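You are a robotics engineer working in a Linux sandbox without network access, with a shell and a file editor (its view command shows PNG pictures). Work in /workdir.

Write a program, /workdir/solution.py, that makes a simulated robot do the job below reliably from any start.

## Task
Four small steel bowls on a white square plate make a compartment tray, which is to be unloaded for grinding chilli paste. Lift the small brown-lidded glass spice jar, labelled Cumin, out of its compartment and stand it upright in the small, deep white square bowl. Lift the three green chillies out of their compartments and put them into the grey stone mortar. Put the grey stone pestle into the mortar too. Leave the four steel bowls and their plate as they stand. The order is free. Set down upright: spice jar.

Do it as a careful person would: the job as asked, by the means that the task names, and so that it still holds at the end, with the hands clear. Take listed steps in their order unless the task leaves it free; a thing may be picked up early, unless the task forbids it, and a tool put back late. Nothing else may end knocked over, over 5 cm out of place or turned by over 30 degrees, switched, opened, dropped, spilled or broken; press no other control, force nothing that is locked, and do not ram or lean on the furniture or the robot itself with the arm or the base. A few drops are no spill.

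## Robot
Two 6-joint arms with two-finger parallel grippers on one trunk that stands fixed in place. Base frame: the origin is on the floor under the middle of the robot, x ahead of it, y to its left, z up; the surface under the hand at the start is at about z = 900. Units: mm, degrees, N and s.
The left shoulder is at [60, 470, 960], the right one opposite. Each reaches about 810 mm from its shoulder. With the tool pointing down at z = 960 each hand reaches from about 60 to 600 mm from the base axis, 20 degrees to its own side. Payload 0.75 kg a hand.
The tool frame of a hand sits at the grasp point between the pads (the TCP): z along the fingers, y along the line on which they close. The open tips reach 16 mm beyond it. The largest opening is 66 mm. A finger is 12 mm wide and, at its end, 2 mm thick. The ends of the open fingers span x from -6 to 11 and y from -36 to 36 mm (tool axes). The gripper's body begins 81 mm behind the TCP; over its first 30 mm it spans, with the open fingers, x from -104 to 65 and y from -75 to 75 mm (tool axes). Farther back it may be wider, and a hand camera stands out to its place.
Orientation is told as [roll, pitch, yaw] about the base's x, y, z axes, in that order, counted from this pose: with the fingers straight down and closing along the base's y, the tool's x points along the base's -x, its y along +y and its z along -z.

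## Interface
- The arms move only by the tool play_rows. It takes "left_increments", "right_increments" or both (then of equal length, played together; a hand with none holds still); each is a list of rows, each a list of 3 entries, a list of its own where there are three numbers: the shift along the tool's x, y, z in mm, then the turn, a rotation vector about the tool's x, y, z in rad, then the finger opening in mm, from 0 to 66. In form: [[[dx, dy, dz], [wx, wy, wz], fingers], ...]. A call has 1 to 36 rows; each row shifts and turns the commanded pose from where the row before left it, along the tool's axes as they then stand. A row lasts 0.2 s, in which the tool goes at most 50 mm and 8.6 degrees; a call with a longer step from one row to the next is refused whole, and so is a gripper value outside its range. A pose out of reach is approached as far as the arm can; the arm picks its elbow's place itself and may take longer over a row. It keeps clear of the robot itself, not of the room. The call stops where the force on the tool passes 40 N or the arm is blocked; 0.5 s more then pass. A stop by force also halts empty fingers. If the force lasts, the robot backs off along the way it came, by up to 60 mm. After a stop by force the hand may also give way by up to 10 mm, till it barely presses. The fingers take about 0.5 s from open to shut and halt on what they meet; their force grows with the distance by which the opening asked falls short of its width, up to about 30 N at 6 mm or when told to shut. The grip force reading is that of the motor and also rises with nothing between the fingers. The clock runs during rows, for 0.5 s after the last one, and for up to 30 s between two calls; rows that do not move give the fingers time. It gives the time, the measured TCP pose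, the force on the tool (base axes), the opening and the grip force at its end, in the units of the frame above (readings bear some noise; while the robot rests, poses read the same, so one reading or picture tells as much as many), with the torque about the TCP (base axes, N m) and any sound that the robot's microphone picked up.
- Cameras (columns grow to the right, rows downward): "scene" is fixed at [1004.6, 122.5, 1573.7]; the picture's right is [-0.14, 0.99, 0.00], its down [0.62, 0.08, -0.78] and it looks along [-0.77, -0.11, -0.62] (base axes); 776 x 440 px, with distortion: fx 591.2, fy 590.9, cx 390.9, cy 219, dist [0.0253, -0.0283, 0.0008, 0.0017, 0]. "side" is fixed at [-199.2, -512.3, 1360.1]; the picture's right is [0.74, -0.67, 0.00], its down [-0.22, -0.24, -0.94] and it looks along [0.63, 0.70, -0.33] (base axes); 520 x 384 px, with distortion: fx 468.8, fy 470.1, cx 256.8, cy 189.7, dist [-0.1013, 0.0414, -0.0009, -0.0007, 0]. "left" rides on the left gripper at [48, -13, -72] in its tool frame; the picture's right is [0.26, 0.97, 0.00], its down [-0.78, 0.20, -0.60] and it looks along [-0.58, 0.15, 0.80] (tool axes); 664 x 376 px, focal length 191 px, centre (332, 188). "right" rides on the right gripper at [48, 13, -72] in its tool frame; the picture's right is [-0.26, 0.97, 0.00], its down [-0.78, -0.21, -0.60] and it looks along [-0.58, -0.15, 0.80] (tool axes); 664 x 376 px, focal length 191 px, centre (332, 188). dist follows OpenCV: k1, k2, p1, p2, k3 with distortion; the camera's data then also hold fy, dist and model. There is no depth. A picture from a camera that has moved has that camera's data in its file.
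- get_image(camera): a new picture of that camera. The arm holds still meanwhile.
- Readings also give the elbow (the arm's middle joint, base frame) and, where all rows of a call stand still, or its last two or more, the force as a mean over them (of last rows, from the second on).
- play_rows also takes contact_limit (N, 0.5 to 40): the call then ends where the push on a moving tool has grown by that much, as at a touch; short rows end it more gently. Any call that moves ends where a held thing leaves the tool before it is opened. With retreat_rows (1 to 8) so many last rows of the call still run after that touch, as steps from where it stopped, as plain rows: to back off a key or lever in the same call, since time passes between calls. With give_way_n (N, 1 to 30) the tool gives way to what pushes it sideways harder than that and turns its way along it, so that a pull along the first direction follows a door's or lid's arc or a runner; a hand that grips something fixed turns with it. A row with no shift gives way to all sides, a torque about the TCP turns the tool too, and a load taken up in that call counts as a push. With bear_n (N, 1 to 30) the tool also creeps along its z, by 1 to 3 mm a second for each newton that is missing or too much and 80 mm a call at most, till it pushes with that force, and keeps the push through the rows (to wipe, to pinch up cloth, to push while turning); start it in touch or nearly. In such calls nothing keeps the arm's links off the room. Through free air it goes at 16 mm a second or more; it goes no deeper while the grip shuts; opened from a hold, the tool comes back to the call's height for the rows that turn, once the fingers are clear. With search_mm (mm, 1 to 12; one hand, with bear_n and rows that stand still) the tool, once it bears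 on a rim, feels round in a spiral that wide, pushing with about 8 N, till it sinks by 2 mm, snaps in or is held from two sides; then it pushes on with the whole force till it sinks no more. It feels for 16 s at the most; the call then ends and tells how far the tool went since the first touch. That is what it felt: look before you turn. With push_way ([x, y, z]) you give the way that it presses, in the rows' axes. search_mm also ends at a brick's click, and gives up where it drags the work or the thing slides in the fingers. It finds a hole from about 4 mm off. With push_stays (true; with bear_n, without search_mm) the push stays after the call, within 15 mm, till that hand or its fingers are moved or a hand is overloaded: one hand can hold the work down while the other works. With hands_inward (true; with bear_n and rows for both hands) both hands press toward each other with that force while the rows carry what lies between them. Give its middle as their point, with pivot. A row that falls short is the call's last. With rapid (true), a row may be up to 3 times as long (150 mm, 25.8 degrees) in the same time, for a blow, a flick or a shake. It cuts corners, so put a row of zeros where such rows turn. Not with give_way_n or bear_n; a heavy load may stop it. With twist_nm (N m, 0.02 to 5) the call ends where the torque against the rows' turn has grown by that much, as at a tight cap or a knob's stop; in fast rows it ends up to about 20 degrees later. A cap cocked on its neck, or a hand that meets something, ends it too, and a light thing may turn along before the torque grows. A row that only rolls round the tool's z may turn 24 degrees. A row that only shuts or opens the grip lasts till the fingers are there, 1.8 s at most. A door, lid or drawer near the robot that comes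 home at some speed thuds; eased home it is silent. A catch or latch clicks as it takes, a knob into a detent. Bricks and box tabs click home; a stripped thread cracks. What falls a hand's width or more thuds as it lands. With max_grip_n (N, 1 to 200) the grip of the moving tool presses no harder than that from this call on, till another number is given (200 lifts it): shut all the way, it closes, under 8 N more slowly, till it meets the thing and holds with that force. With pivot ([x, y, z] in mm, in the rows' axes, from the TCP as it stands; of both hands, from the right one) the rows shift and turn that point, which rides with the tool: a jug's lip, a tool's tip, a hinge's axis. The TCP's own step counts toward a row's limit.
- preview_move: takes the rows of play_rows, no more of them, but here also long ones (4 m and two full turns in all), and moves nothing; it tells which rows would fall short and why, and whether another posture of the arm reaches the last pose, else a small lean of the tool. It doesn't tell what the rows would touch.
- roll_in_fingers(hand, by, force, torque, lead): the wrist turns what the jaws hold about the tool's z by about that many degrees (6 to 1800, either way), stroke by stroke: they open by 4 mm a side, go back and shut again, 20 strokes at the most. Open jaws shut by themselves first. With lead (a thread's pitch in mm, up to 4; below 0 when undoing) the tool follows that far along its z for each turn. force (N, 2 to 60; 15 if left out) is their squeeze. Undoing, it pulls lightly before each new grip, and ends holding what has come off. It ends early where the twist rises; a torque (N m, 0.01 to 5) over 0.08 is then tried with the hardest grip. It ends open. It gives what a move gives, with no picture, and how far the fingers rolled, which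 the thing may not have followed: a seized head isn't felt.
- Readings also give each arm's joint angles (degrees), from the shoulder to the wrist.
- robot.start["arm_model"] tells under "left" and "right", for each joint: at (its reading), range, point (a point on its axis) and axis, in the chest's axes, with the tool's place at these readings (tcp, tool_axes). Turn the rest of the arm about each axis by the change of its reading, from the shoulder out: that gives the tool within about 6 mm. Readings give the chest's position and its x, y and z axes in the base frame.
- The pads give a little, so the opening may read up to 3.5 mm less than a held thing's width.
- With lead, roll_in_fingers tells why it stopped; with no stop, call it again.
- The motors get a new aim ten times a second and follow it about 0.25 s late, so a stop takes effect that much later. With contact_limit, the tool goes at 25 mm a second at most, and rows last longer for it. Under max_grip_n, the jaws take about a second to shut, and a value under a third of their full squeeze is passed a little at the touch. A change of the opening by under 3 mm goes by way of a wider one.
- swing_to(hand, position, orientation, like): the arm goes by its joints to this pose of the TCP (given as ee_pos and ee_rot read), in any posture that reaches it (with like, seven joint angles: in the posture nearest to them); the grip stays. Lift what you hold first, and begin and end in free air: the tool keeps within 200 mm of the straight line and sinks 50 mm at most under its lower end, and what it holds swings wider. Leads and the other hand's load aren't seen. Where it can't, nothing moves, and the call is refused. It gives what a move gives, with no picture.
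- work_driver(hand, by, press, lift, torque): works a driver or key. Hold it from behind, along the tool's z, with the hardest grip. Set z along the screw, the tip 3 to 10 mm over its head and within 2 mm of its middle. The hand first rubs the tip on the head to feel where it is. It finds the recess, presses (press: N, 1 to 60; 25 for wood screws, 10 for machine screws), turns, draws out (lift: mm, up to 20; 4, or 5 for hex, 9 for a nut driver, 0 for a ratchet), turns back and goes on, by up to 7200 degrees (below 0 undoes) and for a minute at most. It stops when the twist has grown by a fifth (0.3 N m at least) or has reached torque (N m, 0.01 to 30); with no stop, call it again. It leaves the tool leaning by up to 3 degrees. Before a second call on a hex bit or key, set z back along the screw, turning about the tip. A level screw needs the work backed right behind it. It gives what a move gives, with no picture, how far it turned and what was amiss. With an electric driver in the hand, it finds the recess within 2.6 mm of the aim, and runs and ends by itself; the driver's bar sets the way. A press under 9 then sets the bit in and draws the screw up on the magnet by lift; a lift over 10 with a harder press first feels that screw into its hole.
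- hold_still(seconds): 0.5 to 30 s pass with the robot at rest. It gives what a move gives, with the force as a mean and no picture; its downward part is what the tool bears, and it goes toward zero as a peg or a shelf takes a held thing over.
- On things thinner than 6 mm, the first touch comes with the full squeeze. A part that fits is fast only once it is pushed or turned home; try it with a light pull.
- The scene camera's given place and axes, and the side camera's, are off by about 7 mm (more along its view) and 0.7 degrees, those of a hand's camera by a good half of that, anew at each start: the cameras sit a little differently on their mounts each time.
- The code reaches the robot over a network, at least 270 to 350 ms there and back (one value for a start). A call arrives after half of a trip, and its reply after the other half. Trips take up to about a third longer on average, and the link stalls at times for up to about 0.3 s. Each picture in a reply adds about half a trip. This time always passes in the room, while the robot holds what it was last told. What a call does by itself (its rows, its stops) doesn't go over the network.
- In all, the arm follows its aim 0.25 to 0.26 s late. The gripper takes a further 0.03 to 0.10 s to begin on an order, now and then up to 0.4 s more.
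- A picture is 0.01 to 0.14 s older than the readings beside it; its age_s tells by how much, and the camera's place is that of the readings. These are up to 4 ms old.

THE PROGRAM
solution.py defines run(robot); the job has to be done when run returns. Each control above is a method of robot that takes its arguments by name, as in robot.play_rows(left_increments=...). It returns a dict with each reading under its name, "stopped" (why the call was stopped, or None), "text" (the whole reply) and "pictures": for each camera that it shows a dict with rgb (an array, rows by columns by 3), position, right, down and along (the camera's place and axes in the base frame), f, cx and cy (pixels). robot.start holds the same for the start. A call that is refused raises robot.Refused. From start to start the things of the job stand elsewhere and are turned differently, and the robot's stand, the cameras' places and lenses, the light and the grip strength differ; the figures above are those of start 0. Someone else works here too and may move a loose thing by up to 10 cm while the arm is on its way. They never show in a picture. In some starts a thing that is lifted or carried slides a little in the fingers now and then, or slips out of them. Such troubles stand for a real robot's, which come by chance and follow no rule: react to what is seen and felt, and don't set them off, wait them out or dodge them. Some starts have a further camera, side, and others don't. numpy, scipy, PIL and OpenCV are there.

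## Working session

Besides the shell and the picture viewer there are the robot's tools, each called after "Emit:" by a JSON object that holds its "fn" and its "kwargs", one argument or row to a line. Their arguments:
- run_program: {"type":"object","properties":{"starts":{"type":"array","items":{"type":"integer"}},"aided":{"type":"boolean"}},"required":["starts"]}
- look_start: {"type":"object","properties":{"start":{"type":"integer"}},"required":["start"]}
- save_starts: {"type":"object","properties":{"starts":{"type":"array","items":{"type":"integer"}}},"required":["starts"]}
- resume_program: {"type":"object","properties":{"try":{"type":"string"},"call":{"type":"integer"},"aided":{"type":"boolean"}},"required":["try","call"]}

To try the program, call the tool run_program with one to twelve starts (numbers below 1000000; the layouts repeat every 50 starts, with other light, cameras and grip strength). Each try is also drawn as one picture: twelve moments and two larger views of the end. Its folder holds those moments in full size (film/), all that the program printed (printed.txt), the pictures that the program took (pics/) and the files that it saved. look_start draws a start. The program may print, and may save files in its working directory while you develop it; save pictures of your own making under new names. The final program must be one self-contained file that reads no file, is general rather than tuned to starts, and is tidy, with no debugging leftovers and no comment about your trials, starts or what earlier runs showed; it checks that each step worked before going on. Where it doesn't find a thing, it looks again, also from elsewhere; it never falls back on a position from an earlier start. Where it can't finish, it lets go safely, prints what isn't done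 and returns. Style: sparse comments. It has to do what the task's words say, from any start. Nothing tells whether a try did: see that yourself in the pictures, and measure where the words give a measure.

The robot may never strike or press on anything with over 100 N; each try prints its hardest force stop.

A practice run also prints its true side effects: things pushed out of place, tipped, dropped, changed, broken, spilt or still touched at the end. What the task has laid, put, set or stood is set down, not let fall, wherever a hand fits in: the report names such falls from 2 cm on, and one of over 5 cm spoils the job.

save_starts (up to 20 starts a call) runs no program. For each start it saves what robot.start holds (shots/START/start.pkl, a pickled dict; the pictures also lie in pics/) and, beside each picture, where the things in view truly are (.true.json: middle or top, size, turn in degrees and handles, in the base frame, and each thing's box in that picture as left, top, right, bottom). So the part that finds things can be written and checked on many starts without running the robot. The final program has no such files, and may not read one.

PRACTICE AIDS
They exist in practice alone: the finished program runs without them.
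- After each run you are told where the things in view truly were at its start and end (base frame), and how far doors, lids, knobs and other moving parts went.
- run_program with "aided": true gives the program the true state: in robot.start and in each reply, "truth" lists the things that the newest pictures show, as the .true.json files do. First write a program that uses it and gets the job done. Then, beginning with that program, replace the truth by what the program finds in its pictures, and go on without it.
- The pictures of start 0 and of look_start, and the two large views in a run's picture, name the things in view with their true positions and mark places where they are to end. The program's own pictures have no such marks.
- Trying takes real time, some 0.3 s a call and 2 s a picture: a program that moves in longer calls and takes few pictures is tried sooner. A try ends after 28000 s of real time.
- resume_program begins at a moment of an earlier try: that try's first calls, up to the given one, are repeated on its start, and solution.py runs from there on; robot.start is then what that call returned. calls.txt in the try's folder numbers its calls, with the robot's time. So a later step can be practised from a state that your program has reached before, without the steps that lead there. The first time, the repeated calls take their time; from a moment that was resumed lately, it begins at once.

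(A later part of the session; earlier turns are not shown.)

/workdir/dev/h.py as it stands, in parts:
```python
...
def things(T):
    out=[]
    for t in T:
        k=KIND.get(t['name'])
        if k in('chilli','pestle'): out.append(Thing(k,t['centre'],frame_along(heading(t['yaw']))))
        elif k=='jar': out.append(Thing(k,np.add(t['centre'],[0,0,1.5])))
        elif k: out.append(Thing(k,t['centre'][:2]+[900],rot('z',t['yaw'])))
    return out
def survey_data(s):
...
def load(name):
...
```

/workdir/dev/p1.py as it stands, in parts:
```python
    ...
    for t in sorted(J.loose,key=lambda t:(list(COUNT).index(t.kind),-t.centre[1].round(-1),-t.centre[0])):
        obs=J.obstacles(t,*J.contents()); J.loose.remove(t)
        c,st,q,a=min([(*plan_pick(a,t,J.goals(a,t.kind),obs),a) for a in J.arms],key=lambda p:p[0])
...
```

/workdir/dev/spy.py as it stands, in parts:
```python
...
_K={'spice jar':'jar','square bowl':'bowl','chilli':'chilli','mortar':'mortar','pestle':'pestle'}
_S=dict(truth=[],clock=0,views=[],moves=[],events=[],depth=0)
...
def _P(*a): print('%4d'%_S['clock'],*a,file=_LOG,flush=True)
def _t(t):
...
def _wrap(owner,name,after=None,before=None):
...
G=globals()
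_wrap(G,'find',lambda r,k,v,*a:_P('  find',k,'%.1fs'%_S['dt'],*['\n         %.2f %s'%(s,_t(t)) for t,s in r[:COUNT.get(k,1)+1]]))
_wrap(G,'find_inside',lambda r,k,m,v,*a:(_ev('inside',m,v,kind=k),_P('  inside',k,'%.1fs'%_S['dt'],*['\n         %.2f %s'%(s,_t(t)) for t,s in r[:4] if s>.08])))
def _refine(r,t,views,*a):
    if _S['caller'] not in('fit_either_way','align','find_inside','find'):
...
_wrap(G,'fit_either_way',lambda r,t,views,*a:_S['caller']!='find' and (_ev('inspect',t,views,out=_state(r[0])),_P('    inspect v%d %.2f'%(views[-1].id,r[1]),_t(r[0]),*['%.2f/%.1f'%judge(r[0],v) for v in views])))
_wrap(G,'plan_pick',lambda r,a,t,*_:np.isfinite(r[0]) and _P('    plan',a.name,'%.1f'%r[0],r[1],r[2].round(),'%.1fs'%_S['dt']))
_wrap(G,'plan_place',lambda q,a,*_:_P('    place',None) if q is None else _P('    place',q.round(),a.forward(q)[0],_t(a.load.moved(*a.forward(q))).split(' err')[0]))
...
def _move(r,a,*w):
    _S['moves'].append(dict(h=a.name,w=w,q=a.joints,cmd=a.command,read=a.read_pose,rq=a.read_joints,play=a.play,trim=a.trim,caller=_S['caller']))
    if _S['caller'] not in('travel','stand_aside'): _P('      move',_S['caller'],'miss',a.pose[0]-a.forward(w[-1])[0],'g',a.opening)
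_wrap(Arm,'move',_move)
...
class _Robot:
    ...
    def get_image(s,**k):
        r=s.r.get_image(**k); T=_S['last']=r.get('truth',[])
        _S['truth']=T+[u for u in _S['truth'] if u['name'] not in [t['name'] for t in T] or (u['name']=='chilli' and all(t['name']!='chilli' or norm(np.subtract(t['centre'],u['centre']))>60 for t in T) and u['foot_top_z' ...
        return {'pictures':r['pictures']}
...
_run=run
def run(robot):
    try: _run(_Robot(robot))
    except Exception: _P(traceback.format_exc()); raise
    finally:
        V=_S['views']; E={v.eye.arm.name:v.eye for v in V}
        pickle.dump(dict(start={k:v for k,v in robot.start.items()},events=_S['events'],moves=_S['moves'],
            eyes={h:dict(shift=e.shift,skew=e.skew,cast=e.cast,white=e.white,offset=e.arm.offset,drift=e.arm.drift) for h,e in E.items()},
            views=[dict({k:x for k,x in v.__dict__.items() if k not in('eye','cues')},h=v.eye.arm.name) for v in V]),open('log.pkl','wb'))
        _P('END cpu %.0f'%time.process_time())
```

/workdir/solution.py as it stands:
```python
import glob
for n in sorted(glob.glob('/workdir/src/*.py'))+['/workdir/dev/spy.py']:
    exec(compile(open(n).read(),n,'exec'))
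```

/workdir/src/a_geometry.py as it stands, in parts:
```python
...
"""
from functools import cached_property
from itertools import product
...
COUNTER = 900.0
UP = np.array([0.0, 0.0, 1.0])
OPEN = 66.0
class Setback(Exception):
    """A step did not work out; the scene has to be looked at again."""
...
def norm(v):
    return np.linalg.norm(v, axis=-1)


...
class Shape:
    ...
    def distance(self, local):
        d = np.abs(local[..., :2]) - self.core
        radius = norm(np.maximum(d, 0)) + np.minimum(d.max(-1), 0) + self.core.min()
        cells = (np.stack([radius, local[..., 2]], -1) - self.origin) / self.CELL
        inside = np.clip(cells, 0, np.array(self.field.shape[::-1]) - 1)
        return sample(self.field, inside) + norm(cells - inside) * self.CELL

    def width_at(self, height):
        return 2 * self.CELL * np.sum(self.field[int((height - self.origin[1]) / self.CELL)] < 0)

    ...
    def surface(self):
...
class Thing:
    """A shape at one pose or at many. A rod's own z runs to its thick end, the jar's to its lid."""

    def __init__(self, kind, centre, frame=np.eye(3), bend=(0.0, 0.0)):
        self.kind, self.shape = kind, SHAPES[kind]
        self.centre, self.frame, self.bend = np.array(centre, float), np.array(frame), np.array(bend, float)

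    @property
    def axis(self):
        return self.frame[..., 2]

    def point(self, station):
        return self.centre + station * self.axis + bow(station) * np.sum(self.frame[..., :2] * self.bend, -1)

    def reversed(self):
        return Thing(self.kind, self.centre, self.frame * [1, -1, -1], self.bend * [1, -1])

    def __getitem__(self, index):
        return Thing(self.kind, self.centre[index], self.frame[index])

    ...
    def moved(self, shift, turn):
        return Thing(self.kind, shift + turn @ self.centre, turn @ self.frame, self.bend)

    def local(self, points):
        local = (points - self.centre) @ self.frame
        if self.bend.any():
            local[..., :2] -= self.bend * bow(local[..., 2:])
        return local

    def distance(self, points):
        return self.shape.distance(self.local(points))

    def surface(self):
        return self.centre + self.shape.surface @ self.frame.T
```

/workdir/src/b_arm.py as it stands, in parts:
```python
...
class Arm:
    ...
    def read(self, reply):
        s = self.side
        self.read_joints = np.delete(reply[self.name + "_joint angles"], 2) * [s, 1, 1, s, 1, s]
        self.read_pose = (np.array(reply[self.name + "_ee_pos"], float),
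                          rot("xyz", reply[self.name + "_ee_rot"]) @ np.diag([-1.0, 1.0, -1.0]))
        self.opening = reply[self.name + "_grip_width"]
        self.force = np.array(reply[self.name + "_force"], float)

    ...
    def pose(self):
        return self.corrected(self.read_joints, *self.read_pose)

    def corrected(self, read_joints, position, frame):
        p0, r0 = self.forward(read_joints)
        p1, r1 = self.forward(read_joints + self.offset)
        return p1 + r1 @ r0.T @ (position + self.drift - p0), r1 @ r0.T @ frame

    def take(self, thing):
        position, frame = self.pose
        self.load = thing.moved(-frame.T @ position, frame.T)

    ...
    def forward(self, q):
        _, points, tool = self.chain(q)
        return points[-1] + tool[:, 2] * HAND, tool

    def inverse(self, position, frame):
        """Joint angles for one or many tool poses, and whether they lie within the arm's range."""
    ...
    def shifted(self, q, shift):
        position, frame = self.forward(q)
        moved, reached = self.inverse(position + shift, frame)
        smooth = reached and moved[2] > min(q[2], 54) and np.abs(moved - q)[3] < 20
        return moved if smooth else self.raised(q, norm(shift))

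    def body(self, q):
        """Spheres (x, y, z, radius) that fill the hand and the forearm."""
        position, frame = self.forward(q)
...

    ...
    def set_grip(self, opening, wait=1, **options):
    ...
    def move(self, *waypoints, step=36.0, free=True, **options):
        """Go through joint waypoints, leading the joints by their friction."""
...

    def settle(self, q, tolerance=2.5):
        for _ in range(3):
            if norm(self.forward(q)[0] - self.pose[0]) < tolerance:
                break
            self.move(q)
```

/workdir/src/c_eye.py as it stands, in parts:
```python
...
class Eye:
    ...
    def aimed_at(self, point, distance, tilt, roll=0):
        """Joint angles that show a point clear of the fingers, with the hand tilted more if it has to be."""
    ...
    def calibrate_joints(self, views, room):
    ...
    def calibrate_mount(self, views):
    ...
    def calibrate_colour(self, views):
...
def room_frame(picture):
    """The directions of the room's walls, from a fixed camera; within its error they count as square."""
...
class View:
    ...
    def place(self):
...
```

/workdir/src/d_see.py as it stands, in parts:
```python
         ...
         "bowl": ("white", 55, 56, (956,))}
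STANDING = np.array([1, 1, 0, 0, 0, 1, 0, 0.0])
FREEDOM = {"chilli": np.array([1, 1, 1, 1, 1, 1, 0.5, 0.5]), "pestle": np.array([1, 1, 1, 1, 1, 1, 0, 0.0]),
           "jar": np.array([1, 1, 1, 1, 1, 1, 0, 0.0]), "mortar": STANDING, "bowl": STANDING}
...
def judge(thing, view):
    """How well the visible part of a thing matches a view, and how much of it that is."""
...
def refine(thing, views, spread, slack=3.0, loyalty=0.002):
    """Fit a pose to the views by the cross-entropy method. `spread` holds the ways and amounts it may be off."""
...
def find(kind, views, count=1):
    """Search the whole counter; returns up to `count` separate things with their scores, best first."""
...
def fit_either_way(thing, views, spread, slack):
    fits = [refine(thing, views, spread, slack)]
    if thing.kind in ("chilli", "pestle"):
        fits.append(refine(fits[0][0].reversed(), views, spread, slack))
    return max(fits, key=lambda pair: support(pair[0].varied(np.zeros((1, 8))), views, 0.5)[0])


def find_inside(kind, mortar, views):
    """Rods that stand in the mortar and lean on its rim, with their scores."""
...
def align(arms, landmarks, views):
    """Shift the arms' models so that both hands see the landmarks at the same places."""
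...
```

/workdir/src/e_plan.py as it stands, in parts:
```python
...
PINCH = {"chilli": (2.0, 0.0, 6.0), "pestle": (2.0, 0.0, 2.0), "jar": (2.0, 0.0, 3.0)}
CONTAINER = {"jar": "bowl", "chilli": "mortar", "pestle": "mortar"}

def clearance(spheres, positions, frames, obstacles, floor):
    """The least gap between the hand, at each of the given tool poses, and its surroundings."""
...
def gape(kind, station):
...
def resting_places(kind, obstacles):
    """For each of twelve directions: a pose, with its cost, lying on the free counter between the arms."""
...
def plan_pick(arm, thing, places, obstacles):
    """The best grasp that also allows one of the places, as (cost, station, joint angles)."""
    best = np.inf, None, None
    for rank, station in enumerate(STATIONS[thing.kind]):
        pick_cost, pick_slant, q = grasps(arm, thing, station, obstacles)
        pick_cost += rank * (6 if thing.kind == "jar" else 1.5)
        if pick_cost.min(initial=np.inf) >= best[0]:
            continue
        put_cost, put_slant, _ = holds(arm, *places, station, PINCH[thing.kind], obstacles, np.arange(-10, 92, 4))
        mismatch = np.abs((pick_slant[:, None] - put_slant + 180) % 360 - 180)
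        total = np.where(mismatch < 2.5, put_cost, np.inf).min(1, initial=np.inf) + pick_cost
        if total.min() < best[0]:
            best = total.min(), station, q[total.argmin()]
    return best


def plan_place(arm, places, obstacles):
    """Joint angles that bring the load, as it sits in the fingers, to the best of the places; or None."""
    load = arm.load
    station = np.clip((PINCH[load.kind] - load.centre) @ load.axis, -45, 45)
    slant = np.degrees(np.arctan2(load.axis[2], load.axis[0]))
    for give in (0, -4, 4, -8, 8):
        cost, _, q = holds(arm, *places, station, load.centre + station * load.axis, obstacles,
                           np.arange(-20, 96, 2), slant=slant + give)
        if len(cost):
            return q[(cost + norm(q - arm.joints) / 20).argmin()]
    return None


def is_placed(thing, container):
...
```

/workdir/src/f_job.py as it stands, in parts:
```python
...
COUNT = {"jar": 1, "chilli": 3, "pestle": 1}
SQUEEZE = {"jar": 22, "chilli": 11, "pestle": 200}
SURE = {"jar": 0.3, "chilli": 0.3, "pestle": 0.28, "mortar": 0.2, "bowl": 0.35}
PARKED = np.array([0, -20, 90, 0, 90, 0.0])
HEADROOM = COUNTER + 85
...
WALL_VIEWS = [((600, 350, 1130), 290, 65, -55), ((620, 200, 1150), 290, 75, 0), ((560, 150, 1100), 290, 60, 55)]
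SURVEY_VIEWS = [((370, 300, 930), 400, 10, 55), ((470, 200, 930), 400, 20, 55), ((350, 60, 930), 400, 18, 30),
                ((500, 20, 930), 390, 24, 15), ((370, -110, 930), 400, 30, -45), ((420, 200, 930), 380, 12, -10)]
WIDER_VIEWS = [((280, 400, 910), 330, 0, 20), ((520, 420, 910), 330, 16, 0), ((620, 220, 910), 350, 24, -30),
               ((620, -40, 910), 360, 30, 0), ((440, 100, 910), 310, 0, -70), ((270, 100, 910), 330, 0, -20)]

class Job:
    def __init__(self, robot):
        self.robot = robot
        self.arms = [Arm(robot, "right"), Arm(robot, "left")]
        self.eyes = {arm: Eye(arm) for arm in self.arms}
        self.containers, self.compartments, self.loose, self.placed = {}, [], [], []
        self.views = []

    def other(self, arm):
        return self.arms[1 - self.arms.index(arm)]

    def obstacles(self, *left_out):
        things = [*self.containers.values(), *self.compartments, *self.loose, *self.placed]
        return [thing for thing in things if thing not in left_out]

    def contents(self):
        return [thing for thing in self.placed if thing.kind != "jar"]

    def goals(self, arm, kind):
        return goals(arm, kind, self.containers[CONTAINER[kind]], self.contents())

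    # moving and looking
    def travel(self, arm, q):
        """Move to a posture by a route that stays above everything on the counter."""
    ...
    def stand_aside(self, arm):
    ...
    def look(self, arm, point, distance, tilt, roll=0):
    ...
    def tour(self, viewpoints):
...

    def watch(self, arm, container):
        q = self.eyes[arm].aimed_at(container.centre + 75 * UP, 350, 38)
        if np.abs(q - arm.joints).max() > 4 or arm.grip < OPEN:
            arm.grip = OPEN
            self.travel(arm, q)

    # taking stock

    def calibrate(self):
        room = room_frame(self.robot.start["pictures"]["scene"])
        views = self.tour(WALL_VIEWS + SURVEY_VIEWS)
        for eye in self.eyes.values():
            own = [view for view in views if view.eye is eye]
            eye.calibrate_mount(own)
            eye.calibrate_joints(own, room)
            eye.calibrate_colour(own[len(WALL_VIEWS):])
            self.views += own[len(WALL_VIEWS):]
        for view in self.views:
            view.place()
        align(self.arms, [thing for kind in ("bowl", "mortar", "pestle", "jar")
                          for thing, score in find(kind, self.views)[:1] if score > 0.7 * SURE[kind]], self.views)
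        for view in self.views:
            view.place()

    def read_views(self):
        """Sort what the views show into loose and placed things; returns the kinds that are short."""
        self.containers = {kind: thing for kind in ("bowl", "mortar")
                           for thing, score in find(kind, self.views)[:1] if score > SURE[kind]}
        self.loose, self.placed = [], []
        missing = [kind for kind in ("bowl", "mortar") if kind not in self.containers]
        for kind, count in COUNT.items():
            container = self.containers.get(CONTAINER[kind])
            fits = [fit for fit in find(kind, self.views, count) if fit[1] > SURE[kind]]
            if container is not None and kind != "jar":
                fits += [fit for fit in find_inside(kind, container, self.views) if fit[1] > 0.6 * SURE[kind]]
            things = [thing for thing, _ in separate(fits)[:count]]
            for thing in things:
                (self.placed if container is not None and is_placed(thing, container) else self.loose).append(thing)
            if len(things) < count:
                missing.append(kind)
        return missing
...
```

```bash
cd /workdir && python3 - <<'EOF'
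s=open('src/e_plan.py').read()
s=s.replace('''        mismatch = np.abs((pick_slant[:, None] - put_slant''','''        if thing.kind != "jar":  # the heavier end droops once the rod is lifted
            pick_slant = pick_slant + 0.35 * (8 - station) * np.cos(np.radians(pick_slant))
        mismatch = np.abs((pick_slant[:, None] - put_slant''')
s=s.replace('CONTAINER = {','UPRIGHT = np.cos(np.radians(6.5))\nCONTAINER = {')
s=s.replace("for give in (0, -4, 4, -8, 8):","for give in (0, 4, -4, 8, -8, 12, -12):")
open('src/e_plan.py','w').write(s)
s=open('src/b_arm.py').read()
s=s.replace('''    def corrected(self''','''    @property
    def holding(self):
        return self.load is not None and self.opening > 2.5

    def corrected(self''')
open('src/b_arm.py','w').write(s)
s=open('src/f_job.py').read()
a=s.index('    def watch(self')
s=s[:a].replace('"chilli": 0.3, "pestle": 0.28','"chilli": 0.33, "pestle": 0.37').replace('''    def obstacles(self, *left_out):
        things = [*self.containers.values(), *self.compartments, *self.loose, *self.placed]
        return [thing for thing in things if thing not in left_out]

    def contents(self):
        return [thing for thing in self.placed if thing.kind != "jar"]

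    def goals(self, arm, kind):
        return goals(arm, kind, self.containers[CONTAINER[kind]], self.contents())
''','''    def obstacles(self):
        return [*self.containers.values(), *self.compartments, *self.loose, *self.placed]

    def goals(self, arm, kind):
        return goals(arm, kind, self.containers[CONTAINER[kind]], self.placed)
''')+'''    def watch(self, arm, container):
        q = self.eyes[arm].aimed_at(container.centre + 75 * UP, 350, 38)
        if np.abs(q - arm.joints).max() > 4 or arm.grip < OPEN:
            arm.grip = OPEN
            self.travel(arm, q)

    # taking stock

    def calibrate(self):
        room = room_frame(self.robot.start["pictures"]["scene"])
        views = self.tour(WALL_VIEWS + SURVEY_VIEWS)
        for eye in self.eyes.values():
            own = [view for view in views if view.eye is eye]
            eye.calibrate_mount(own)
            eye.calibrate_joints(own, room)
            eye.calibrate_colour(own[len(WALL_VIEWS):])
            self.views += own[len(WALL_VIEWS):]
        for view in self.views:
            view.place()
        align(self.arms, [thing for kind in ("bowl", "mortar", "pestle", "jar")
                          for thing, score in find(kind, self.views)[:1] if score > 0.7 * SURE[kind]], self.views)
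        for view in self.views:
            view.place()

    def read_views(self):
        """Sort what the views show into loose and placed things."""
        self.containers = {kind: thing for kind in ("bowl", "mortar")
                           for thing, score in find(kind, self.views)[:1] if score > SURE[kind]}
        delivered, self.loose, self.placed = self.placed, [], []
        for kind, count in COUNT.items():
            container = self.containers.get(CONTAINER[kind])
            if container is None:
                continue
            things = [thing for thing, score in find(kind, self.views, count)
                      if score > SURE[kind] + 0.2 * (kind == "chilli" and juts_from(container, thing))]
            loose = [thing for thing in things[:count] if not is_placed(thing, container)]
            if kind != "jar":
                things = [thing for thing, score in find_inside(kind, container, self.views) if score > 0.2]
            inside = [thing for thing in things if is_placed(thing, container)]
            if kind != "jar":  # rods hide each other in the mortar
                inside = max([thing for thing in delivered if thing.kind == kind], inside, key=len)
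            self.loose += loose
            self.placed += inside[:count - len(loose)]

    def lacking(self, things):
        return [kind for kind, count in COUNT.items() for _ in range(count - sum(t.kind == kind for t in things))]

    def take_stock(self):
        if self.views:
            self.views = self.tour(SURVEY_VIEWS)
        else:
            self.calibrate()
        self.read_views()
        if self.lacking(self.loose + self.placed):
            self.views += self.tour(WIDER_VIEWS)
            self.read_views()
        if not self.compartments:
            self.compartments = [Thing("compartment", [*thing.centre[:2], COUNTER]) for thing in self.loose
                                 if thing.kind != "pestle" and thing.centre[2] > COUNTER + 35]

    def next_things(self):
        """The jar stands in the chillies' way, and the pestle goes in only when all else is seen to be in place."""
        def rank(thing):
            free_tip = min([other.distance(thing.point(-50)[None])[0] for other in self.loose
                            if other is not thing and other.kind == "chilli"] + [20])
            return list(COUNT).index(thing.kind), -free_tip
        things = sorted((thing for thing in self.loose if self.failures[thing.kind] < 2 + 2 * COUNT[thing.kind]), key=rank)
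        return [thing for thing in things if thing.kind != "pestle"] or things

    # picking

    def best_grasp(self, thing, at_hand=None, stopovers=None):
        plans = []
        for arm in self.arms:
            cost, station, q = plan_pick(arm, thing, stopovers or self.goals(arm, thing.kind), self.obstacles())
            plans.append(Grasp(cost - 10 * (arm is at_hand), arm, station, q, stopovers))
        return min(plans, key=lambda plan: plan.cost)

    def choose_grasp(self, thing, at_hand=None):
        """Where no hand can both take a thing and deliver it, it is laid on the counter in between."""
        grasp = self.best_grasp(thing, at_hand)
        if grasp.cost > 55:
            poses, costs = resting_places(thing.kind, self.obstacles())
            costs += [min(self.best_grasp(poses[i]).cost, 999) + 25 for i in range(len(costs))]
            grasp = min(grasp, self.best_grasp(thing, at_hand, (poses, costs)), key=lambda plan: plan.cost)
        if grasp.q is None:
            raise Setback(f"no hand can take the {thing.kind} as it lies")
        return grasp

    def inspect(self, thing, grasp):
        arm = grasp.arm
        arm.grip = OPEN
        self.watch(self.other(arm), self.containers[CONTAINER[thing.kind]])
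        views = [self.look(arm, thing.centre, 270, 36), self.look(arm, thing.centre, 260, 0, grasp.q[5])]
        thing, score = fit_either_way(thing, views, 6 * LEEWAY[thing.kind], 5.0)
        if score < SURE[thing.kind]:
            raise Setback(f"the {thing.kind} is not where it was seen")
        return thing, views

    def pick(self, thing):
        kind, arm, grasp = thing.kind, None, self.choose_grasp(thing)
        for _ in self.arms:
            if grasp.arm is not arm:
                arm = grasp.arm
                thing, views = self.inspect(thing, grasp)
                grasp = self.choose_grasp(thing, arm)
        _, arm, station, q, _ = grasp
        position, frame = arm.forward(q)
        reach = position - thing.point(station)
        arm.grip = gape(kind, station)
        self.travel(arm, arm.shifted(q, -80 * frame[:, 2]))
        for back in (40 if kind == "jar" else 26, 0):
            views += [self.view(arm)] * 2
            thing = refine(thing, views, 4 * LEEWAY[kind])[0]
            if judge(thing, views[-1])[0] < 0.7 * SURE[kind]:
                raise Setback(f"the {kind} has moved")
            q = arm.inverse(thing.point(station) + reach, frame)[0]
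            arm.move(arm.shifted(q, -back * frame[:, 2]), step=16)
        arm.settle(q)
        arm.set_grip(0, max_grip_n=SQUEEZE[kind])
        if not 0.3 < arm.opening / thing.shape.width_at(station) < 1.6:
            raise Setback(f"the fingers missed the {kind}")
        arm.take(thing)
        arm.move(arm.shifted(q, 70 * UP), step=18)
        self.check_load(arm)
        return grasp

    def check_load(self, arm):
        """Make sure that the load is still held, and see how it sits in the fingers now."""
        if not arm.holding:
            raise Setback(f"the {arm.load.kind} has slipped from the fingers")
        position, frame = arm.pose
        thing = arm.load.moved(position, frame)
        turns = (frame * [2, 14, 3]).T
        swings = np.cross(np.radians(turns), thing.centre - position - frame @ PINCH[thing.kind])
        ways = np.zeros((8, 8))
        ways[:3, :3] = 7 * thing.axis, 2 * frame[:, 1], 2 * np.cross(thing.axis, frame[:, 1])
        ways[3:6, :6], ways[6:, 6:] = np.c_[swings, turns], 6 * np.eye(2)
        leeway = LEEWAY[thing.kind]
        seen, score = refine(thing, [self.view(arm)], (ways * leeway[:, None])[leeway > 0], loyalty=0.005)
        if score > 0.25:
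            arm.take(seen)

    # placing

    def stands_still(self, container, helper):
        view = self.view(helper)
        return any(score > 0.5 * SURE[thing.kind] and norm(thing.centre - container.centre) < 14
                   for thing, score in find(container.kind, [view])[:1])

    def find_again(self, container, helper):
        self.stand_aside(self.other(helper))
        views = []
        for shifts in ([(0, 0, 50), (-60, 30, 50), (60, -30, 50)], [(0, 110, 50), (0, -110, 50)]):
            views += [self.look(helper, container.centre + shift, 360, 16) for shift in shifts]
            for thing, score in find(container.kind, views)[:1]:
                if score > SURE[container.kind]:
                    return thing
        raise Setback(f"the {container.kind} is not to be seen")

    def follow(self, container, helper):
        """Check on a container with the free hand; returns whether it stands where it was known to."""
        if self.stands_still(container, helper):
            return True
        seen = self.find_again(container, helper)
        shift = seen.centre - container.centre
        if norm(shift) < 10:
            return True
        self.containers[seen.kind] = seen
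        self.placed = [thing.moved(shift * (CONTAINER[thing.kind] == seen.kind), np.eye(3)) for thing in self.placed]
        self.watch(helper, seen)
        return False

    def over(self, arm, q, level):
        """The posture above `q` in which the lowest point of the load is at the given level."""
        return arm.shifted(q, (level - arm.load.moved(*arm.forward(q)).surface()[:, 2].min()) * UP)

    def deliver(self, arm):
        kind, aim, steady = arm.load.kind, None, False
        for attempt in range(7):
            container = self.containers[CONTAINER[kind]]
            rim = COUNTER + container.shape.high
            q = plan_place(arm, self.goals(arm, kind), self.obstacles())
            if q is None:
                raise Setback(f"the {arm.name} hand cannot bring the {kind} into the {container.kind}")
            if steady and norm(arm.forward(q)[1] - aim).max() < 0.15 * attempt:
                if norm(arm.pose[0] - arm.forward(self.over(arm, q, rim + 35))[0]) > 50:
                    self.travel(arm, self.over(arm, q, rim + 35))
                arm.move(self.over(arm, q, rim + 12), step=18)
                return self.placed.append(self.set_down(arm, q))
            aim = arm.forward(q)[1]
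            self.travel(arm, self.over(arm, q, rim + 35))
            self.check_load(arm)
            steady = self.follow(container, self.other(arm))
        raise Setback(f"the {container.kind} does not stay in place")

    def lay_aside(self, arm, places=None):
        q = plan_place(arm, places or resting_places(arm.load.kind, self.obstacles()), self.obstacles())
        if q is None:
            raise Setback(f"there is no room to lay the {arm.load.kind} down")
        self.travel(arm, arm.shifted(q, 90 * UP))
        arm.move(arm.shifted(q, 45 * UP), step=18)
        self.set_down(arm, q)

    def lower_in_place(self, arm):
        points = arm.load.moved(*arm.pose).surface()
        spheres = np.r_[arm.body(arm.joints), np.insert(points, 3, 0.0, axis=1)]
        depths = np.arange(0, 300, 3)
        gaps = clearance(spheres, -depths[:, None] * UP, np.eye(3)[None], self.obstacles(), COUNTER)
        q, reached = arm.inverse(arm.pose[0] - depths[np.argmax(gaps < 3)] * UP, arm.pose[1])
        if reached:
            self.set_down(arm, q)

    def set_down(self, arm, q):
        arm.move(arm.shifted(q, 30 * UP), q, step=13, free=False)
        if not arm.holding:
            raise Setback(f"the {arm.load.kind} has slipped from the fingers")
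        thing = arm.load.moved(*arm.pose)
        self.release(arm)
        return thing

    def release(self, arm):
        arm.load = None
        arm.set_grip(arm.opening + 14, wait=4)
        back = arm.shifted(arm.joints, -32 * arm.pose[1][:, 2])
        arm.move(back, arm.shifted(back, 70 * UP), step=20)

    # the whole

    def attempt(self, step, *arguments):
        try:
            step(*arguments)
            return True
        except Setback as trouble:
            print(trouble)
            return False

    def transfer(self, thing):
        self.loose.remove(thing)
        grasp = self.pick(thing)
        if grasp.stopovers:
            self.lay_aside(grasp.arm, grasp.stopovers)
        else:
            self.deliver(grasp.arm)

    def free_hands(self):
        for arm in self.arms:
            for way in (self.deliver, self.lay_aside, self.lower_in_place):
                if arm.holding:
                    self.attempt(way, arm)
            if arm.load is not None or arm.pose[0][2] < HEADROOM + 50:
                self.attempt(self.release, arm)

    def carry_out(self):
        for rounds_left in range(14, -1, -1):
            if self.attempt(self.take_stock):
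                things = self.next_things()
                if not things or not rounds_left:
                    break
                for thing in things:
                    if not self.attempt(self.transfer, thing):
                        self.failures[thing.kind] += 1
                        break
            self.free_hands()
        for arm in self.arms:
            self.attempt(self.stand_aside, arm)
        for kind in self.lacking(self.placed):
            print(f"Not done: a {kind} is not known to be in the {CONTAINER[kind]}.")


def run(robot):
    Job(robot).carry_out()
'''
s=s.replace("        self.views = []\n","        self.views, self.failures = [], dict.fromkeys(COUNT, 0)\n",1)
s=s.replace("PARKED = ",'LEEWAY = {**FREEDOM, "jar": np.array([1, 1, 1, 0.1, 0.1, 0.1, 0, 0])}  # one camera alone misjudges the jar\'s tilt\nPARKED = ',1)
s=s.replace("\n\nclass Job:",'\nGrasp = namedtuple("Grasp", "cost arm station q stopovers")\n\n\nclass Job:')
open('src/f_job.py','w').write(s)
s=open('src/a_geometry.py').read()
s=s.replace("from functools","from collections import namedtuple\nfrom functools")
open('src/a_geometry.py','w').write(s)
s=open('src/e_plan.py').read()
s+='''

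def juts_from(container, thing):
    x, y, z = container.local(thing.centre)
    return np.hypot(x, y) < 60 or (np.hypot(x, y) < 125 and z > 40 and abs(thing.axis[2]) > 0.3)
'''
open('src/e_plan.py','w').write(s)
s=open('src/d_see.py').read()
s=s.replace('''        fits.append(refine(fits[0][0].reversed(), views, spread, slack))
''','''        fits.append(refine(fits[0][0].reversed(), views, spread, slack))
    elif thing.kind == "jar" and fits[0][0].axis[2] > UPRIGHT:
        return Thing("jar", fits[0][0].point(25) - 25 * UP), fits[0][1]
''')
s=s.replace("STANDING = ","UPRIGHT = np.cos(np.radians(6.5))\nSTANDING = ",1)
open('src/d_see.py','w').write(s)
s=open('src/e_plan.py').read().replace("UPRIGHT = np.cos(np.radians(6.5))\n","")
open('src/e_plan.py','w').write(s)
s=open('src/b_arm.py').read().replace("def settle(self, q, tolerance=2.5):\n        for _ in range(3):","def settle(self, q, tolerance=3.0):\n        for _ in range(2):")
open('src/b_arm.py','w').write(s)

s=open('dev/spy.py').read()
s=s.replace("_wrap(G,'find',lambda r,k,v,*a:_P('  find',k,'%.1fs'%_S['dt'],*['\\n         %.2f %s'%(s,_t(t)) for t,s in r[:COUNT.get(k,1)+1]]))",
"_wrap(G,'find',lambda r,k,v,*a:_P('  find',k,'v%d/%d'%(v[-1].id,len(v)),*['| %.2f %s'%(s,_t(t) if s>.6*SURE[k] and (i<COUNT.get(k,1) or s>SURE[k]) else '') for i,(t,s) in enumerate(r[:COUNT.get(k,1)+1])]))")
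s=s.replace("_P('  inside',k,'%.1fs'%_S['dt'],*['\\n         %.2f %s'%(s,_t(t)) for t,s in r[:4] if s>.08])","_P('  inside',k,*['| %.2f %s'%(s,_t(t) if s>.18 else '') for t,s in r[:4]])")
s=s.replace("_wrap(G,'plan_pick',lambda r,a,t,*_:np.isfinite(r[0]) and _P('    plan',a.name,'%.1f'%r[0],r[1],r[2].round(),'%.1fs'%_S['dt']))","_wrap(Job,'choose_grasp',lambda r,*_:_P('    plan',r.arm.name,'%.0f'%r.cost,r.station,r.q.round(),'RELAY' if r.stopovers else '','%.1fs'%_S['dt']))")
s=s.replace("'g',a.opening)","'g',a.opening,'F%d'%norm(a.force))")
s=s.replace("        _S['truth']=T+","""        for t in T:
            U=[u for u in _S['truth'] if u['name']==t['name']]
            if U and t['name'] in('square bowl','mortar','pestle','spice jar'):
                d=np.subtract(t['centre'],U[0]['centre'])
                if norm(d)>3 and abs(d[2])<3 and t['foot_top_z'][0]<912: _P('MOVED',t['name'],d,'yaw',U[0]['yaw'],t['yaw'],'v%d'%len(_S['views']))
        _S['truth']=T+""")
s=s.replace("    try: _run(_Robot(robot))\n","""    try:
        _run(_Robot(robot)); T=robot.get_image(camera='scene').get('truth',[]); C={t['name']:t for t in _S['truth']+T}
        for t in T:
            if _K.get(t['name']) in COUNT: _P('FINAL',t['name'],np.subtract(t['centre'],C['square bowl' if 'jar' in t['name'] else 'mortar']['centre'][:2]+[0]).round(),'t',t['tilt'],t['foot_top_z'])
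""")
open('dev/spy.py','w').write(s)
EOF
sed -i 's/obs=J.obstacles(t,\*J.contents()); J.loose.remove(t)/J.loose.remove(t); obs=J.obstacles()/' dev/p1.py
export OMP_NUM_THREADS=1 OPENBLAS_NUM_THREADS=1; time python3 dev/p1.py 0 1 8 10 16; cat solution.py
```

```text
0 jL 5 |cL 48 s-10 e49 tw21>e76 t37 sl59 z973 |cR 43 s-20 e56 tw-24>e76 t88 sl76 z986 |cR 34 s-20 e64 tw-11>e76 t88 sl76 z986 |pL 1 s-18 e98 tw0>e111 t80 sl84 z1001
1 jR 7 |cR 25 s-10 e53 tw-13>e56 t55 sl59 z974 |cR 29 s-10 e59 tw-17>e59 t57 sl74 z979 |cR 26 s-20 e75 tw-11>e56 t57 sl73 z980 |pL 3 s-18 e103 tw12>e107 t82 sl85 z1001
8 jL 5 |cR 46 s-20 e53 tw-14>e51 t61 sl58 z974 |cR 40 s-10 e51 tw-18>e56 t61 sl74 z979 |cR 27 s-20 e61 tw-11>e89 t86 sl76 z986 |pL 6 s-18 e79 tw-6>e62 t55 sl62 z1003
10 jL 5 |cR 60 s20 e48 tw28>e69 t71 sl75 z986 |cR 51 s-32 e68 tw-8>e45 t77 sl68 z981 |cR 44 s-20 e53 tw-5>e74 t88 sl75 z986 |pL 1 s-32 e84 tw0>e78 t61 sl63 z996
16 jL 5 |cR 60 s20 e48 tw28>e61 t71 sl75 z986 |cR 49 s-32 e68 tw-8>e68 t94 sl75 z986 |cR 40 s-20 e53 tw-5>e62 t88 sl75 z986 |pL 2 s-32 e84 tw-6>e63 t47 sl54 z993
import glob
for n in sorted(glob.glob('/workdir/src/*.py'))+['/workdir/dev/spy.py']:
    exec(compile(open(n).read(),n,'exec'))
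real	0m34.146s
user	0m31.752s
sys	0m2.251s
```

Emit:
{"fn": "run_program", "kwargs": {
  "starts": [2,3,4,5,10,11],
  "aided": true
}}

```text
start 2: the program ran to its end; ended at 441 s after 194 calls; force stops 0; side effects: none; picture: runs/010_start2/film.png
truly, at the start (base frame, mm): spice jar middle [403.0, -123.0, 957.0], turned -90.0 degrees; square bowl middle [313.0, 63.0, 929.0], turned -89.0 degrees; chilli middle [403.0, -217.0, 949.0], turned -90.0 degrees; mortar middle [492.0, 60.0, 945.0], turned 177.0 degrees; chilli middle [497.0, -123.0, 949.0], turned -90.0 degrees; chilli middle [497.0, -217.0, 949.0], turned -90.0 degrees; pestle middle [405.0, 297.0, 919.0], turned -113.0 degrees; lid middle [403.0, -123.0, 1001.0], turned -90.0 degrees; small steel bowl middle [403.0, -217.0, 921.0], turned -90.0 degrees; small steel bowl middle [403.0, -123.0, 921.0], turned -90.0 degrees; square plate middle [450.0, -170.0, 908.0], turned -90.0 degrees; small steel bowl middle [497.0, -217.0, 921.0], turned -90.0 degrees; small steel bowl middle [497.0, -123.0, 921.0], turned -90.0 degrees; measuring jug middle [650.0, 585.0, 972.0], turned -110.0 degrees; chilli paste bowl middle [585.0, 247.0, 918.0], turned -90.0 degrees
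truly, at the end (base frame, mm): spice jar middle [314.0, 65.0, 953.0], turned -64.0 degrees; square bowl middle [313.0, 63.0, 929.0], turned -89.0 degrees; chilli middle [466.0, 72.0, 966.0], turned -83.0 degrees; mortar middle [492.0, 60.0, 945.0], turned 177.0 degrees; chilli middle [511.0, 59.0, 966.0], turned -138.0 degrees; chilli middle [499.0, 28.0, 968.0], turned 40.0 degrees; pestle middle [500.0, 71.0, 999.0], turned 137.0 degrees; socket switch middle [532.0, -730.0, 1109.0], turned to 8.0 degrees (shut -8.0, open 8.0); peeled garlic clove middle [560.0, -478.0, 908.0]; garlic bowl middle [570.0, -480.0, 912.0], turned -90.0 degrees; peeled garlic clove middle [580.0, -481.0, 908.0]; mixer plug middle [610.0, -723.0, 1110.0], turned -180.0 degrees; small steel bowl middle [403.0, -217.0, 921.0], turned -90.0 degrees; measuring jug middle [650.0, 585.0, 972.0], turned -110.0 degrees; small steel bowl middle [497.0, -217.0, 921.0], turned -90.0 degrees; chilli paste bowl middle [585.0, 247.0, 918.0], turned -90.0 degrees
truly, parts that move: socket switch turns from -8 (shut) to 8 (open) degrees: 8 at the start, 8 to 8 on the way, 8 at the end; top right counter unit drawer slides from 0 (shut) to 475 (open) mm: 0 at the start, 0 to 0 on the way, 0 at the end; top left counter unit drawer slides from 0 (shut) to 475 (open) mm: 0 at the start, 0 to 0 on the way, 0 at the end

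start 3: the program ran to its end; ended at 631 s after 273 calls; force stops 0; side effects: chilli was dropped, not set down; chilli was let fall 81 cm into its place; picture: runs/010_start3/film.png
truly, at the start (base frame, mm): spice jar middle [403.0, -123.0, 957.0], turned -90.0 degrees; square bowl middle [336.0, 57.0, 929.0], turned 121.0 degrees; chilli middle [403.0, -217.0, 949.0], turned -90.0 degrees; mortar middle [519.0, 38.0, 945.0], turned -9.0 degrees; chilli middle [497.0, -123.0, 949.0], turned -90.0 degrees; chilli middle [497.0, -217.0, 949.0], turned -90.0 degrees; pestle middle [397.0, 273.0, 919.0], turned -6.0 degrees; lid middle [403.0, -123.0, 1001.0], turned -90.0 degrees; small steel bowl middle [403.0, -123.0, 921.0], turned -90.0 degrees; small steel bowl middle [403.0, -217.0, 921.0], turned -90.0 degrees; square plate middle [450.0, -170.0, 908.0], turned -90.0 degrees; small steel bowl middle [497.0, -123.0, 921.0], turned -90.0 degrees; small steel bowl middle [497.0, -217.0, 921.0], turned -90.0 degrees; chilli paste bowl middle [585.0, 247.0, 918.0], turned -90.0 degrees
truly, at the end (base frame, mm): spice jar middle [330.0, 50.0, 953.0], turned -73.0 degrees; square bowl middle [336.0, 57.0, 929.0], turned 121.0 degrees; chilli middle [487.0, 54.0, 977.0], turned -66.0 degrees; mortar middle [519.0, 38.0, 945.0], turned -9.0 degrees; chilli middle [530.0, 57.0, 968.0], turned -161.0 degrees; chilli middle [125.0, -123.0, 54.0], turned 23.0 degrees; pestle middle [489.0, 40.0, 983.0], turned -32.0 degrees; socket switch middle [532.0, -730.0, 1109.0], turned to 8.0 degrees (shut -8.0, open 8.0); peeled garlic clove middle [560.0, -478.0, 908.0]; garlic bowl middle [570.0, -480.0, 912.0], turned -90.0 degrees; peeled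 garlic clove middle [580.0, -481.0, 908.0]; small steel bowl middle [403.0, -217.0, 921.0], turned -90.0 degrees; measuring jug middle [650.0, 585.0, 972.0], turned -110.0 degrees; small steel bowl middle [512.0, -210.0, 921.0], turned -69.0 degrees; chilli paste bowl middle [585.0, 247.0, 918.0], turned -90.0 degrees; square plate middle [450.0, -170.0, 908.0], turned -90.0 degrees
truly, parts that move: socket switch turns from -8 (shut) to 8 (open) degrees: 8 at the start, 8 to 8 on the way, 8 at the end; top right counter unit drawer slides from 0 (shut) to 475 (open) mm: 0 at the start, 0 to 0 on the way, 0 at the end; right counter cupboard door turns from 0 (shut) to 108 (open) degrees: 0 at the start, 0 to 0 on the way, 0 at the end; top left counter unit drawer slides from 0 (shut) to 475 (open) mm: 0 at the start, 0 to 0 on the way, 0 at the end
the mortar is not to be seen
the mortar is not to be seen
Not done: a jar is not known to be in the bowl.

start 4: the program ran to its end; ended at 973 s after 368 calls; force stops 0; side effects: cumin jar tipped; picture: runs/010_start4/film.png
truly, at the start (base frame, mm): spice jar middle [403.0, -123.0, 957.0], turned -90.0 degrees; square bowl middle [312.0, 70.0, 929.0], turned 176.0 degrees; chilli middle [403.0, -217.0, 949.0], turned -90.0 degrees; mortar middle [518.0, 30.0, 945.0], turned 179.0 degrees; chilli middle [497.0, -123.0, 949.0], turned -90.0 degrees; chilli middle [497.0, -217.0, 949.0], turned -90.0 degrees; pestle middle [371.0, 224.0, 919.0], turned 143.0 degrees; lid middle [403.0, -123.0, 1001.0], turned -90.0 degrees; small steel bowl middle [403.0, -123.0, 921.0], turned -90.0 degrees; small steel bowl middle [403.0, -217.0, 921.0], turned -90.0 degrees; square plate middle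 [450.0, -170.0, 908.0], turned -90.0 degrees; small steel bowl middle [497.0, -123.0, 921.0], turned -90.0 degrees; small steel bowl middle [497.0, -217.0, 921.0], turned -90.0 degrees; measuring jug middle [650.0, 585.0, 972.0], turned -110.0 degrees; chilli paste bowl middle [585.0, 247.0, 918.0], turned -90.0 degrees
truly, at the end (base frame, mm): spice jar middle [319.0, 71.0, 937.0], turned 31.0 degrees; square bowl middle [315.0, 76.0, 929.0], turned 174.0 degrees; chilli middle [541.0, 28.0, 965.0], turned -134.0 degrees; mortar middle [518.0, 30.0, 945.0], turned 179.0 degrees; chilli middle [537.0, 7.0, 971.0], turned 7.0 degrees; chilli middle [534.0, 44.0, 970.0], turned 145.0 degrees; pestle middle [485.0, 52.0, 993.0], turned -48.0 degrees; socket switch middle [532.0, -730.0, 1109.0], turned to 8.0 degrees (shut -8.0, open 8.0); peeled garlic clove middle [560.0, -478.0, 908.0]; garlic bowl middle [570.0, -480.0, 912.0], turned -90.0 degrees; peeled garlic clove middle [580.0, -481.0, 908.0]; mixer plug middle [610.0, -723.0, 1110.0], turned -180.0 degrees; small steel bowl middle [403.0, -217.0, 921.0], turned -90.0 degrees; measuring jug middle [650.0, 585.0, 972.0], turned -110.0 degrees; small steel bowl middle [518.0, -220.0, 921.0], turned -70.0 degrees; chilli paste bowl middle [585.0, 247.0, 918.0], turned -90.0 degrees
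truly, parts that move: socket switch turns from -8 (shut) to 8 (open) degrees: 8 at the start, 8 to 8 on the way, 8 at the end; top right counter unit drawer slides from 0 (shut) to 475 (open) mm: 0 at the start, 0 to 0 on the way, 0 at the end; top left counter unit drawer slides from 0 (shut) to 475 (open) mm: 0 at the start, 0 to 0 on the way, 0 at the end; left counter cupboard door turns from 0 (shut) to 108 (open) degrees: 0 at the start, 0 to 0 on the way, 0 at the end
the jar is not where it was seen
Not done: a jar is not known to be in the bowl.

start 5: the program ran to its end; ended at 519 s after 227 calls; force stops 0; side effects: chilli was let fall 3 cm into its place; chilli was let fall 3 cm into its place; picture: runs/010_start5/film.png
truly, at the start (base frame, mm): spice jar middle [403.0, -123.0, 957.0], turned -90.0 degrees; square bowl middle [307.0, 97.0, 929.0], turned 89.0 degrees; chilli middle [403.0, -217.0, 949.0], turned -90.0 degrees; mortar middle [512.0, 40.0, 945.0], turned 87.0 degrees; chilli middle [497.0, -123.0, 949.0], turned -90.0 degrees; chilli middle [497.0, -217.0, 949.0], turned -90.0 degrees; pestle middle [419.0, 296.0, 919.0], turned -50.0 degrees; lid middle [403.0, -123.0, 1001.0], turned -90.0 degrees; small steel bowl middle [403.0, -123.0, 921.0], turned -90.0 degrees; small steel bowl middle [403.0, -217.0, 921.0], turned -90.0 degrees; square plate middle [450.0, -170.0, 908.0], turned -90.0 degrees; small steel bowl middle [497.0, -123.0, 921.0], turned -90.0 degrees; small steel bowl middle [497.0, -217.0, 921.0], turned -90.0 degrees; measuring jug middle [650.0, 585.0, 972.0], turned -110.0 degrees; chilli paste bowl middle [585.0, 247.0, 918.0], turned -90.0 degrees
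truly, at the end (base frame, mm): spice jar middle [306.0, 91.0, 953.0], turned -69.0 degrees; square bowl middle [307.0, 97.0, 929.0], turned 89.0 degrees; chilli middle [543.0, 57.0, 972.0], turned -126.0 degrees; mortar middle [512.0, 40.0, 945.0], turned 87.0 degrees; chilli middle [525.0, 28.0, 962.0], turned 14.0 degrees; chilli middle [509.0, 59.0, 960.0], turned -135.0 degrees; pestle middle [533.0, 23.0, 993.0], turned 169.0 degrees; socket switch middle [532.0, -730.0, 1109.0], turned to 8.0 degrees (shut -8.0, open 8.0); peeled garlic clove middle [560.0, -478.0, 908.0]; garlic bowl middle [570.0, -480.0, 912.0], turned -90.0 degrees; peeled garlic clove middle [580.0, -481.0, 908.0]; mixer plug middle [610.0, -723.0, 1110.0], turned -180.0 degrees; small steel bowl middle [403.0, -217.0, 921.0], turned -90.0 degrees; measuring jug middle [650.0, 585.0, 972.0], turned -110.0 degrees; small steel bowl middle [515.0, -230.0, 921.0], turned -70.0 degrees; chilli paste bowl middle [585.0, 247.0, 918.0], turned -90.0 degrees
truly, parts that move: socket switch turns from -8 (shut) to 8 (open) degrees: 8 at the start, 8 to 8 on the way, 8 at the end; top left counter unit drawer slides from 0 (shut) to 475 (open) mm: 0 at the start, 0 to 0 on the way, 0 at the end

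start 10: the program ran to its end; ended at 446 s after 192 calls; force stops 0; side effects: chilli was dropped, not set down; chilli was let fall 3 cm into its place; chilli was let fall 8 cm into its place; picture: runs/010_start10/film.png
truly, at the start (base frame, mm): spice jar middle [453.0, -73.0, 957.0], turned -90.0 degrees; square bowl middle [370.0, 92.0, 929.0], turned 21.0 degrees; chilli middle [453.0, -167.0, 949.0], turned -90.0 degrees; mortar middle [538.0, 105.0, 945.0], turned 90.0 degrees; chilli middle [547.0, -73.0, 949.0], turned -90.0 degrees; chilli middle [547.0, -167.0, 949.0], turned -90.0 degrees; pestle middle [441.0, 277.0, 919.0], turned -159.0 degrees; lid middle [453.0, -73.0, 1001.0], turned -90.0 degrees; small steel bowl middle [453.0, -167.0, 921.0], turned -90.0 degrees; small steel bowl middle [453.0, -73.0, 921.0], turned -90.0 degrees; square plate middle [500.0, -120.0, 908.0], turned -90.0 degrees; small steel bowl middle [547.0, -167.0, 921.0], turned -90.0 degrees; small steel bowl middle [547.0, -73.0, 921.0], turned -90.0 degrees
truly, at the end (base frame, mm): spice jar middle [368.0, 94.0, 953.0], turned -87.0 degrees; square bowl middle [370.0, 92.0, 929.0], turned 21.0 degrees; chilli middle [513.0, 128.0, 971.0], turned -91.0 degrees; mortar middle [538.0, 105.0, 945.0], turned 90.0 degrees; chilli middle [524.0, 65.0, 984.0], turned -106.0 degrees; chilli middle [477.0, 28.0, 943.0], turned 57.0 degrees; pestle middle [441.0, 277.0, 919.0], turned -159.0 degrees; mixer plug middle [660.0, -673.0, 1110.0], turned 180.0 degrees; peeled garlic clove middle [610.0, -429.0, 908.0]; garlic bowl middle [620.0, -430.0, 912.0], turned -90.0 degrees; peeled garlic clove middle [630.0, -431.0, 908.0]; small steel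 bowl middle [453.0, -167.0, 921.0], turned -90.0 degrees; lid middle [368.0, 94.0, 997.0], turned -87.0 degrees; chilli paste bowl middle [635.0, 297.0, 918.0], turned -90.0 degrees; measuring jug middle [700.0, 635.0, 972.0], turned -110.0 degrees; small steel bowl middle [547.0, -167.0, 921.0], turned -90.0 degrees
truly, parts that move: socket switch turns from -8 (shut) to 8 (open) degrees: 8 at the start, 8 to 8 on the way, 8 at the end; top right counter unit drawer slides from 0 (shut) to 475 (open) mm: 0 at the start, 0 to 0 on the way, 0 at the end
the mortar is not to be seen
the right hand cannot bring the chilli into the mortar
there is no room to lay the chilli down
Not done: a jar is not known to be in the bowl.
Not done: a chilli is not known to be in the mortar.
Not done: a chilli is not known to be in the mortar.
Not done: a chilli is not known to be in the mortar.
Not done: a pestle is not known to be in the mortar.

start 11: the program ran to its end; ended at 1383 s after 547 calls; force stops 0; side effects: katori tipped; katori was pushed out of place; pestle was dropped, not set down; pestle was let fall 23 cm into its place; picture: runs/010_start11/film.png
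truly, at the start (base frame, mm): spice jar middle [453.0, -173.0, 957.0], turned -90.0 degrees; square bowl middle [380.0, 12.0, 929.0], turned -114.0 degrees; chilli middle [453.0, -267.0, 949.0], turned -90.0 degrees; mortar middle [553.0, -1.0, 945.0], turned 81.0 degrees; chilli middle [547.0, -173.0, 949.0], turned -90.0 degrees; chilli middle [547.0, -267.0, 949.0], turned -90.0 degrees; pestle middle [472.0, 200.0, 919.0], turned 24.0 degrees; lid middle [453.0, -173.0, 1001.0], turned -90.0 degrees; small steel bowl middle [453.0, -173.0, 921.0], turned -90.0 degrees; small steel bowl middle [453.0, -267.0, 921.0], turned -90.0 degrees; square plate middle [500.0, -220.0, 908.0], turned -90.0 degrees; small steel bowl middle [547.0, -173.0, 921.0], turned -90.0 degrees; small steel bowl middle [547.0, -267.0, 921.0], turned -90.0 degrees
truly, at the end (base frame, mm): spice jar middle [380.0, 8.0, 953.0], turned -67.0 degrees; square bowl middle [380.0, 12.0, 929.0], turned -114.0 degrees; chilli middle [555.0, 12.0, 959.0], turned -152.0 degrees; mortar middle [552.0, -2.0, 945.0], turned 83.0 degrees; chilli middle [569.0, 1.0, 963.0], turned 37.0 degrees; chilli middle [549.0, -24.0, 1008.0], turned -141.0 degrees; pestle middle [584.0, 93.0, 916.0], turned 172.0 degrees; small steel bowl middle [452.0, -267.0, 921.0], turned -90.0 degrees; peeled garlic clove middle [610.0, -528.0, 908.0]; garlic bowl middle [620.0, -530.0, 912.0], turned -90.0 degrees; socket switch middle [582.0, -780.0, 1109.0], turned to 8.0 degrees (shut -8.0, open 8.0); peeled garlic clove middle [630.0, -531.0, 908.0]; square plate middle [499.0, -221.0, 908.0], turned -90.0 degrees; measuring jug middle [700.0, 535.0, 972.0], turned -110.0 degrees; small steel bowl middle [452.0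, -174.0, 921.0], turned -90.0 degrees; small steel bowl middle [546.0, -173.0, 921.0], turned -90.0 degrees
truly, parts that move: top left counter unit drawer slides from 0 (shut) to 475 (open) mm: 0 at the start, 0 to 0 on the way, 0 at the end; socket switch turns from -8 (shut) to 8 (open) degrees: 8 at the start, 8 to 8 on the way, 8 at the end
the pestle has slipped from the fingers
the left arm stopped: stopped in row 8 (left hand): the held thing left the tool; the commanded pose is now the measured one
no hand can take the pestle as it lies
no hand can take the pestle as it lies
no hand can take the pestle as it lies
Not done: a pestle is not known to be in the mortar.
```

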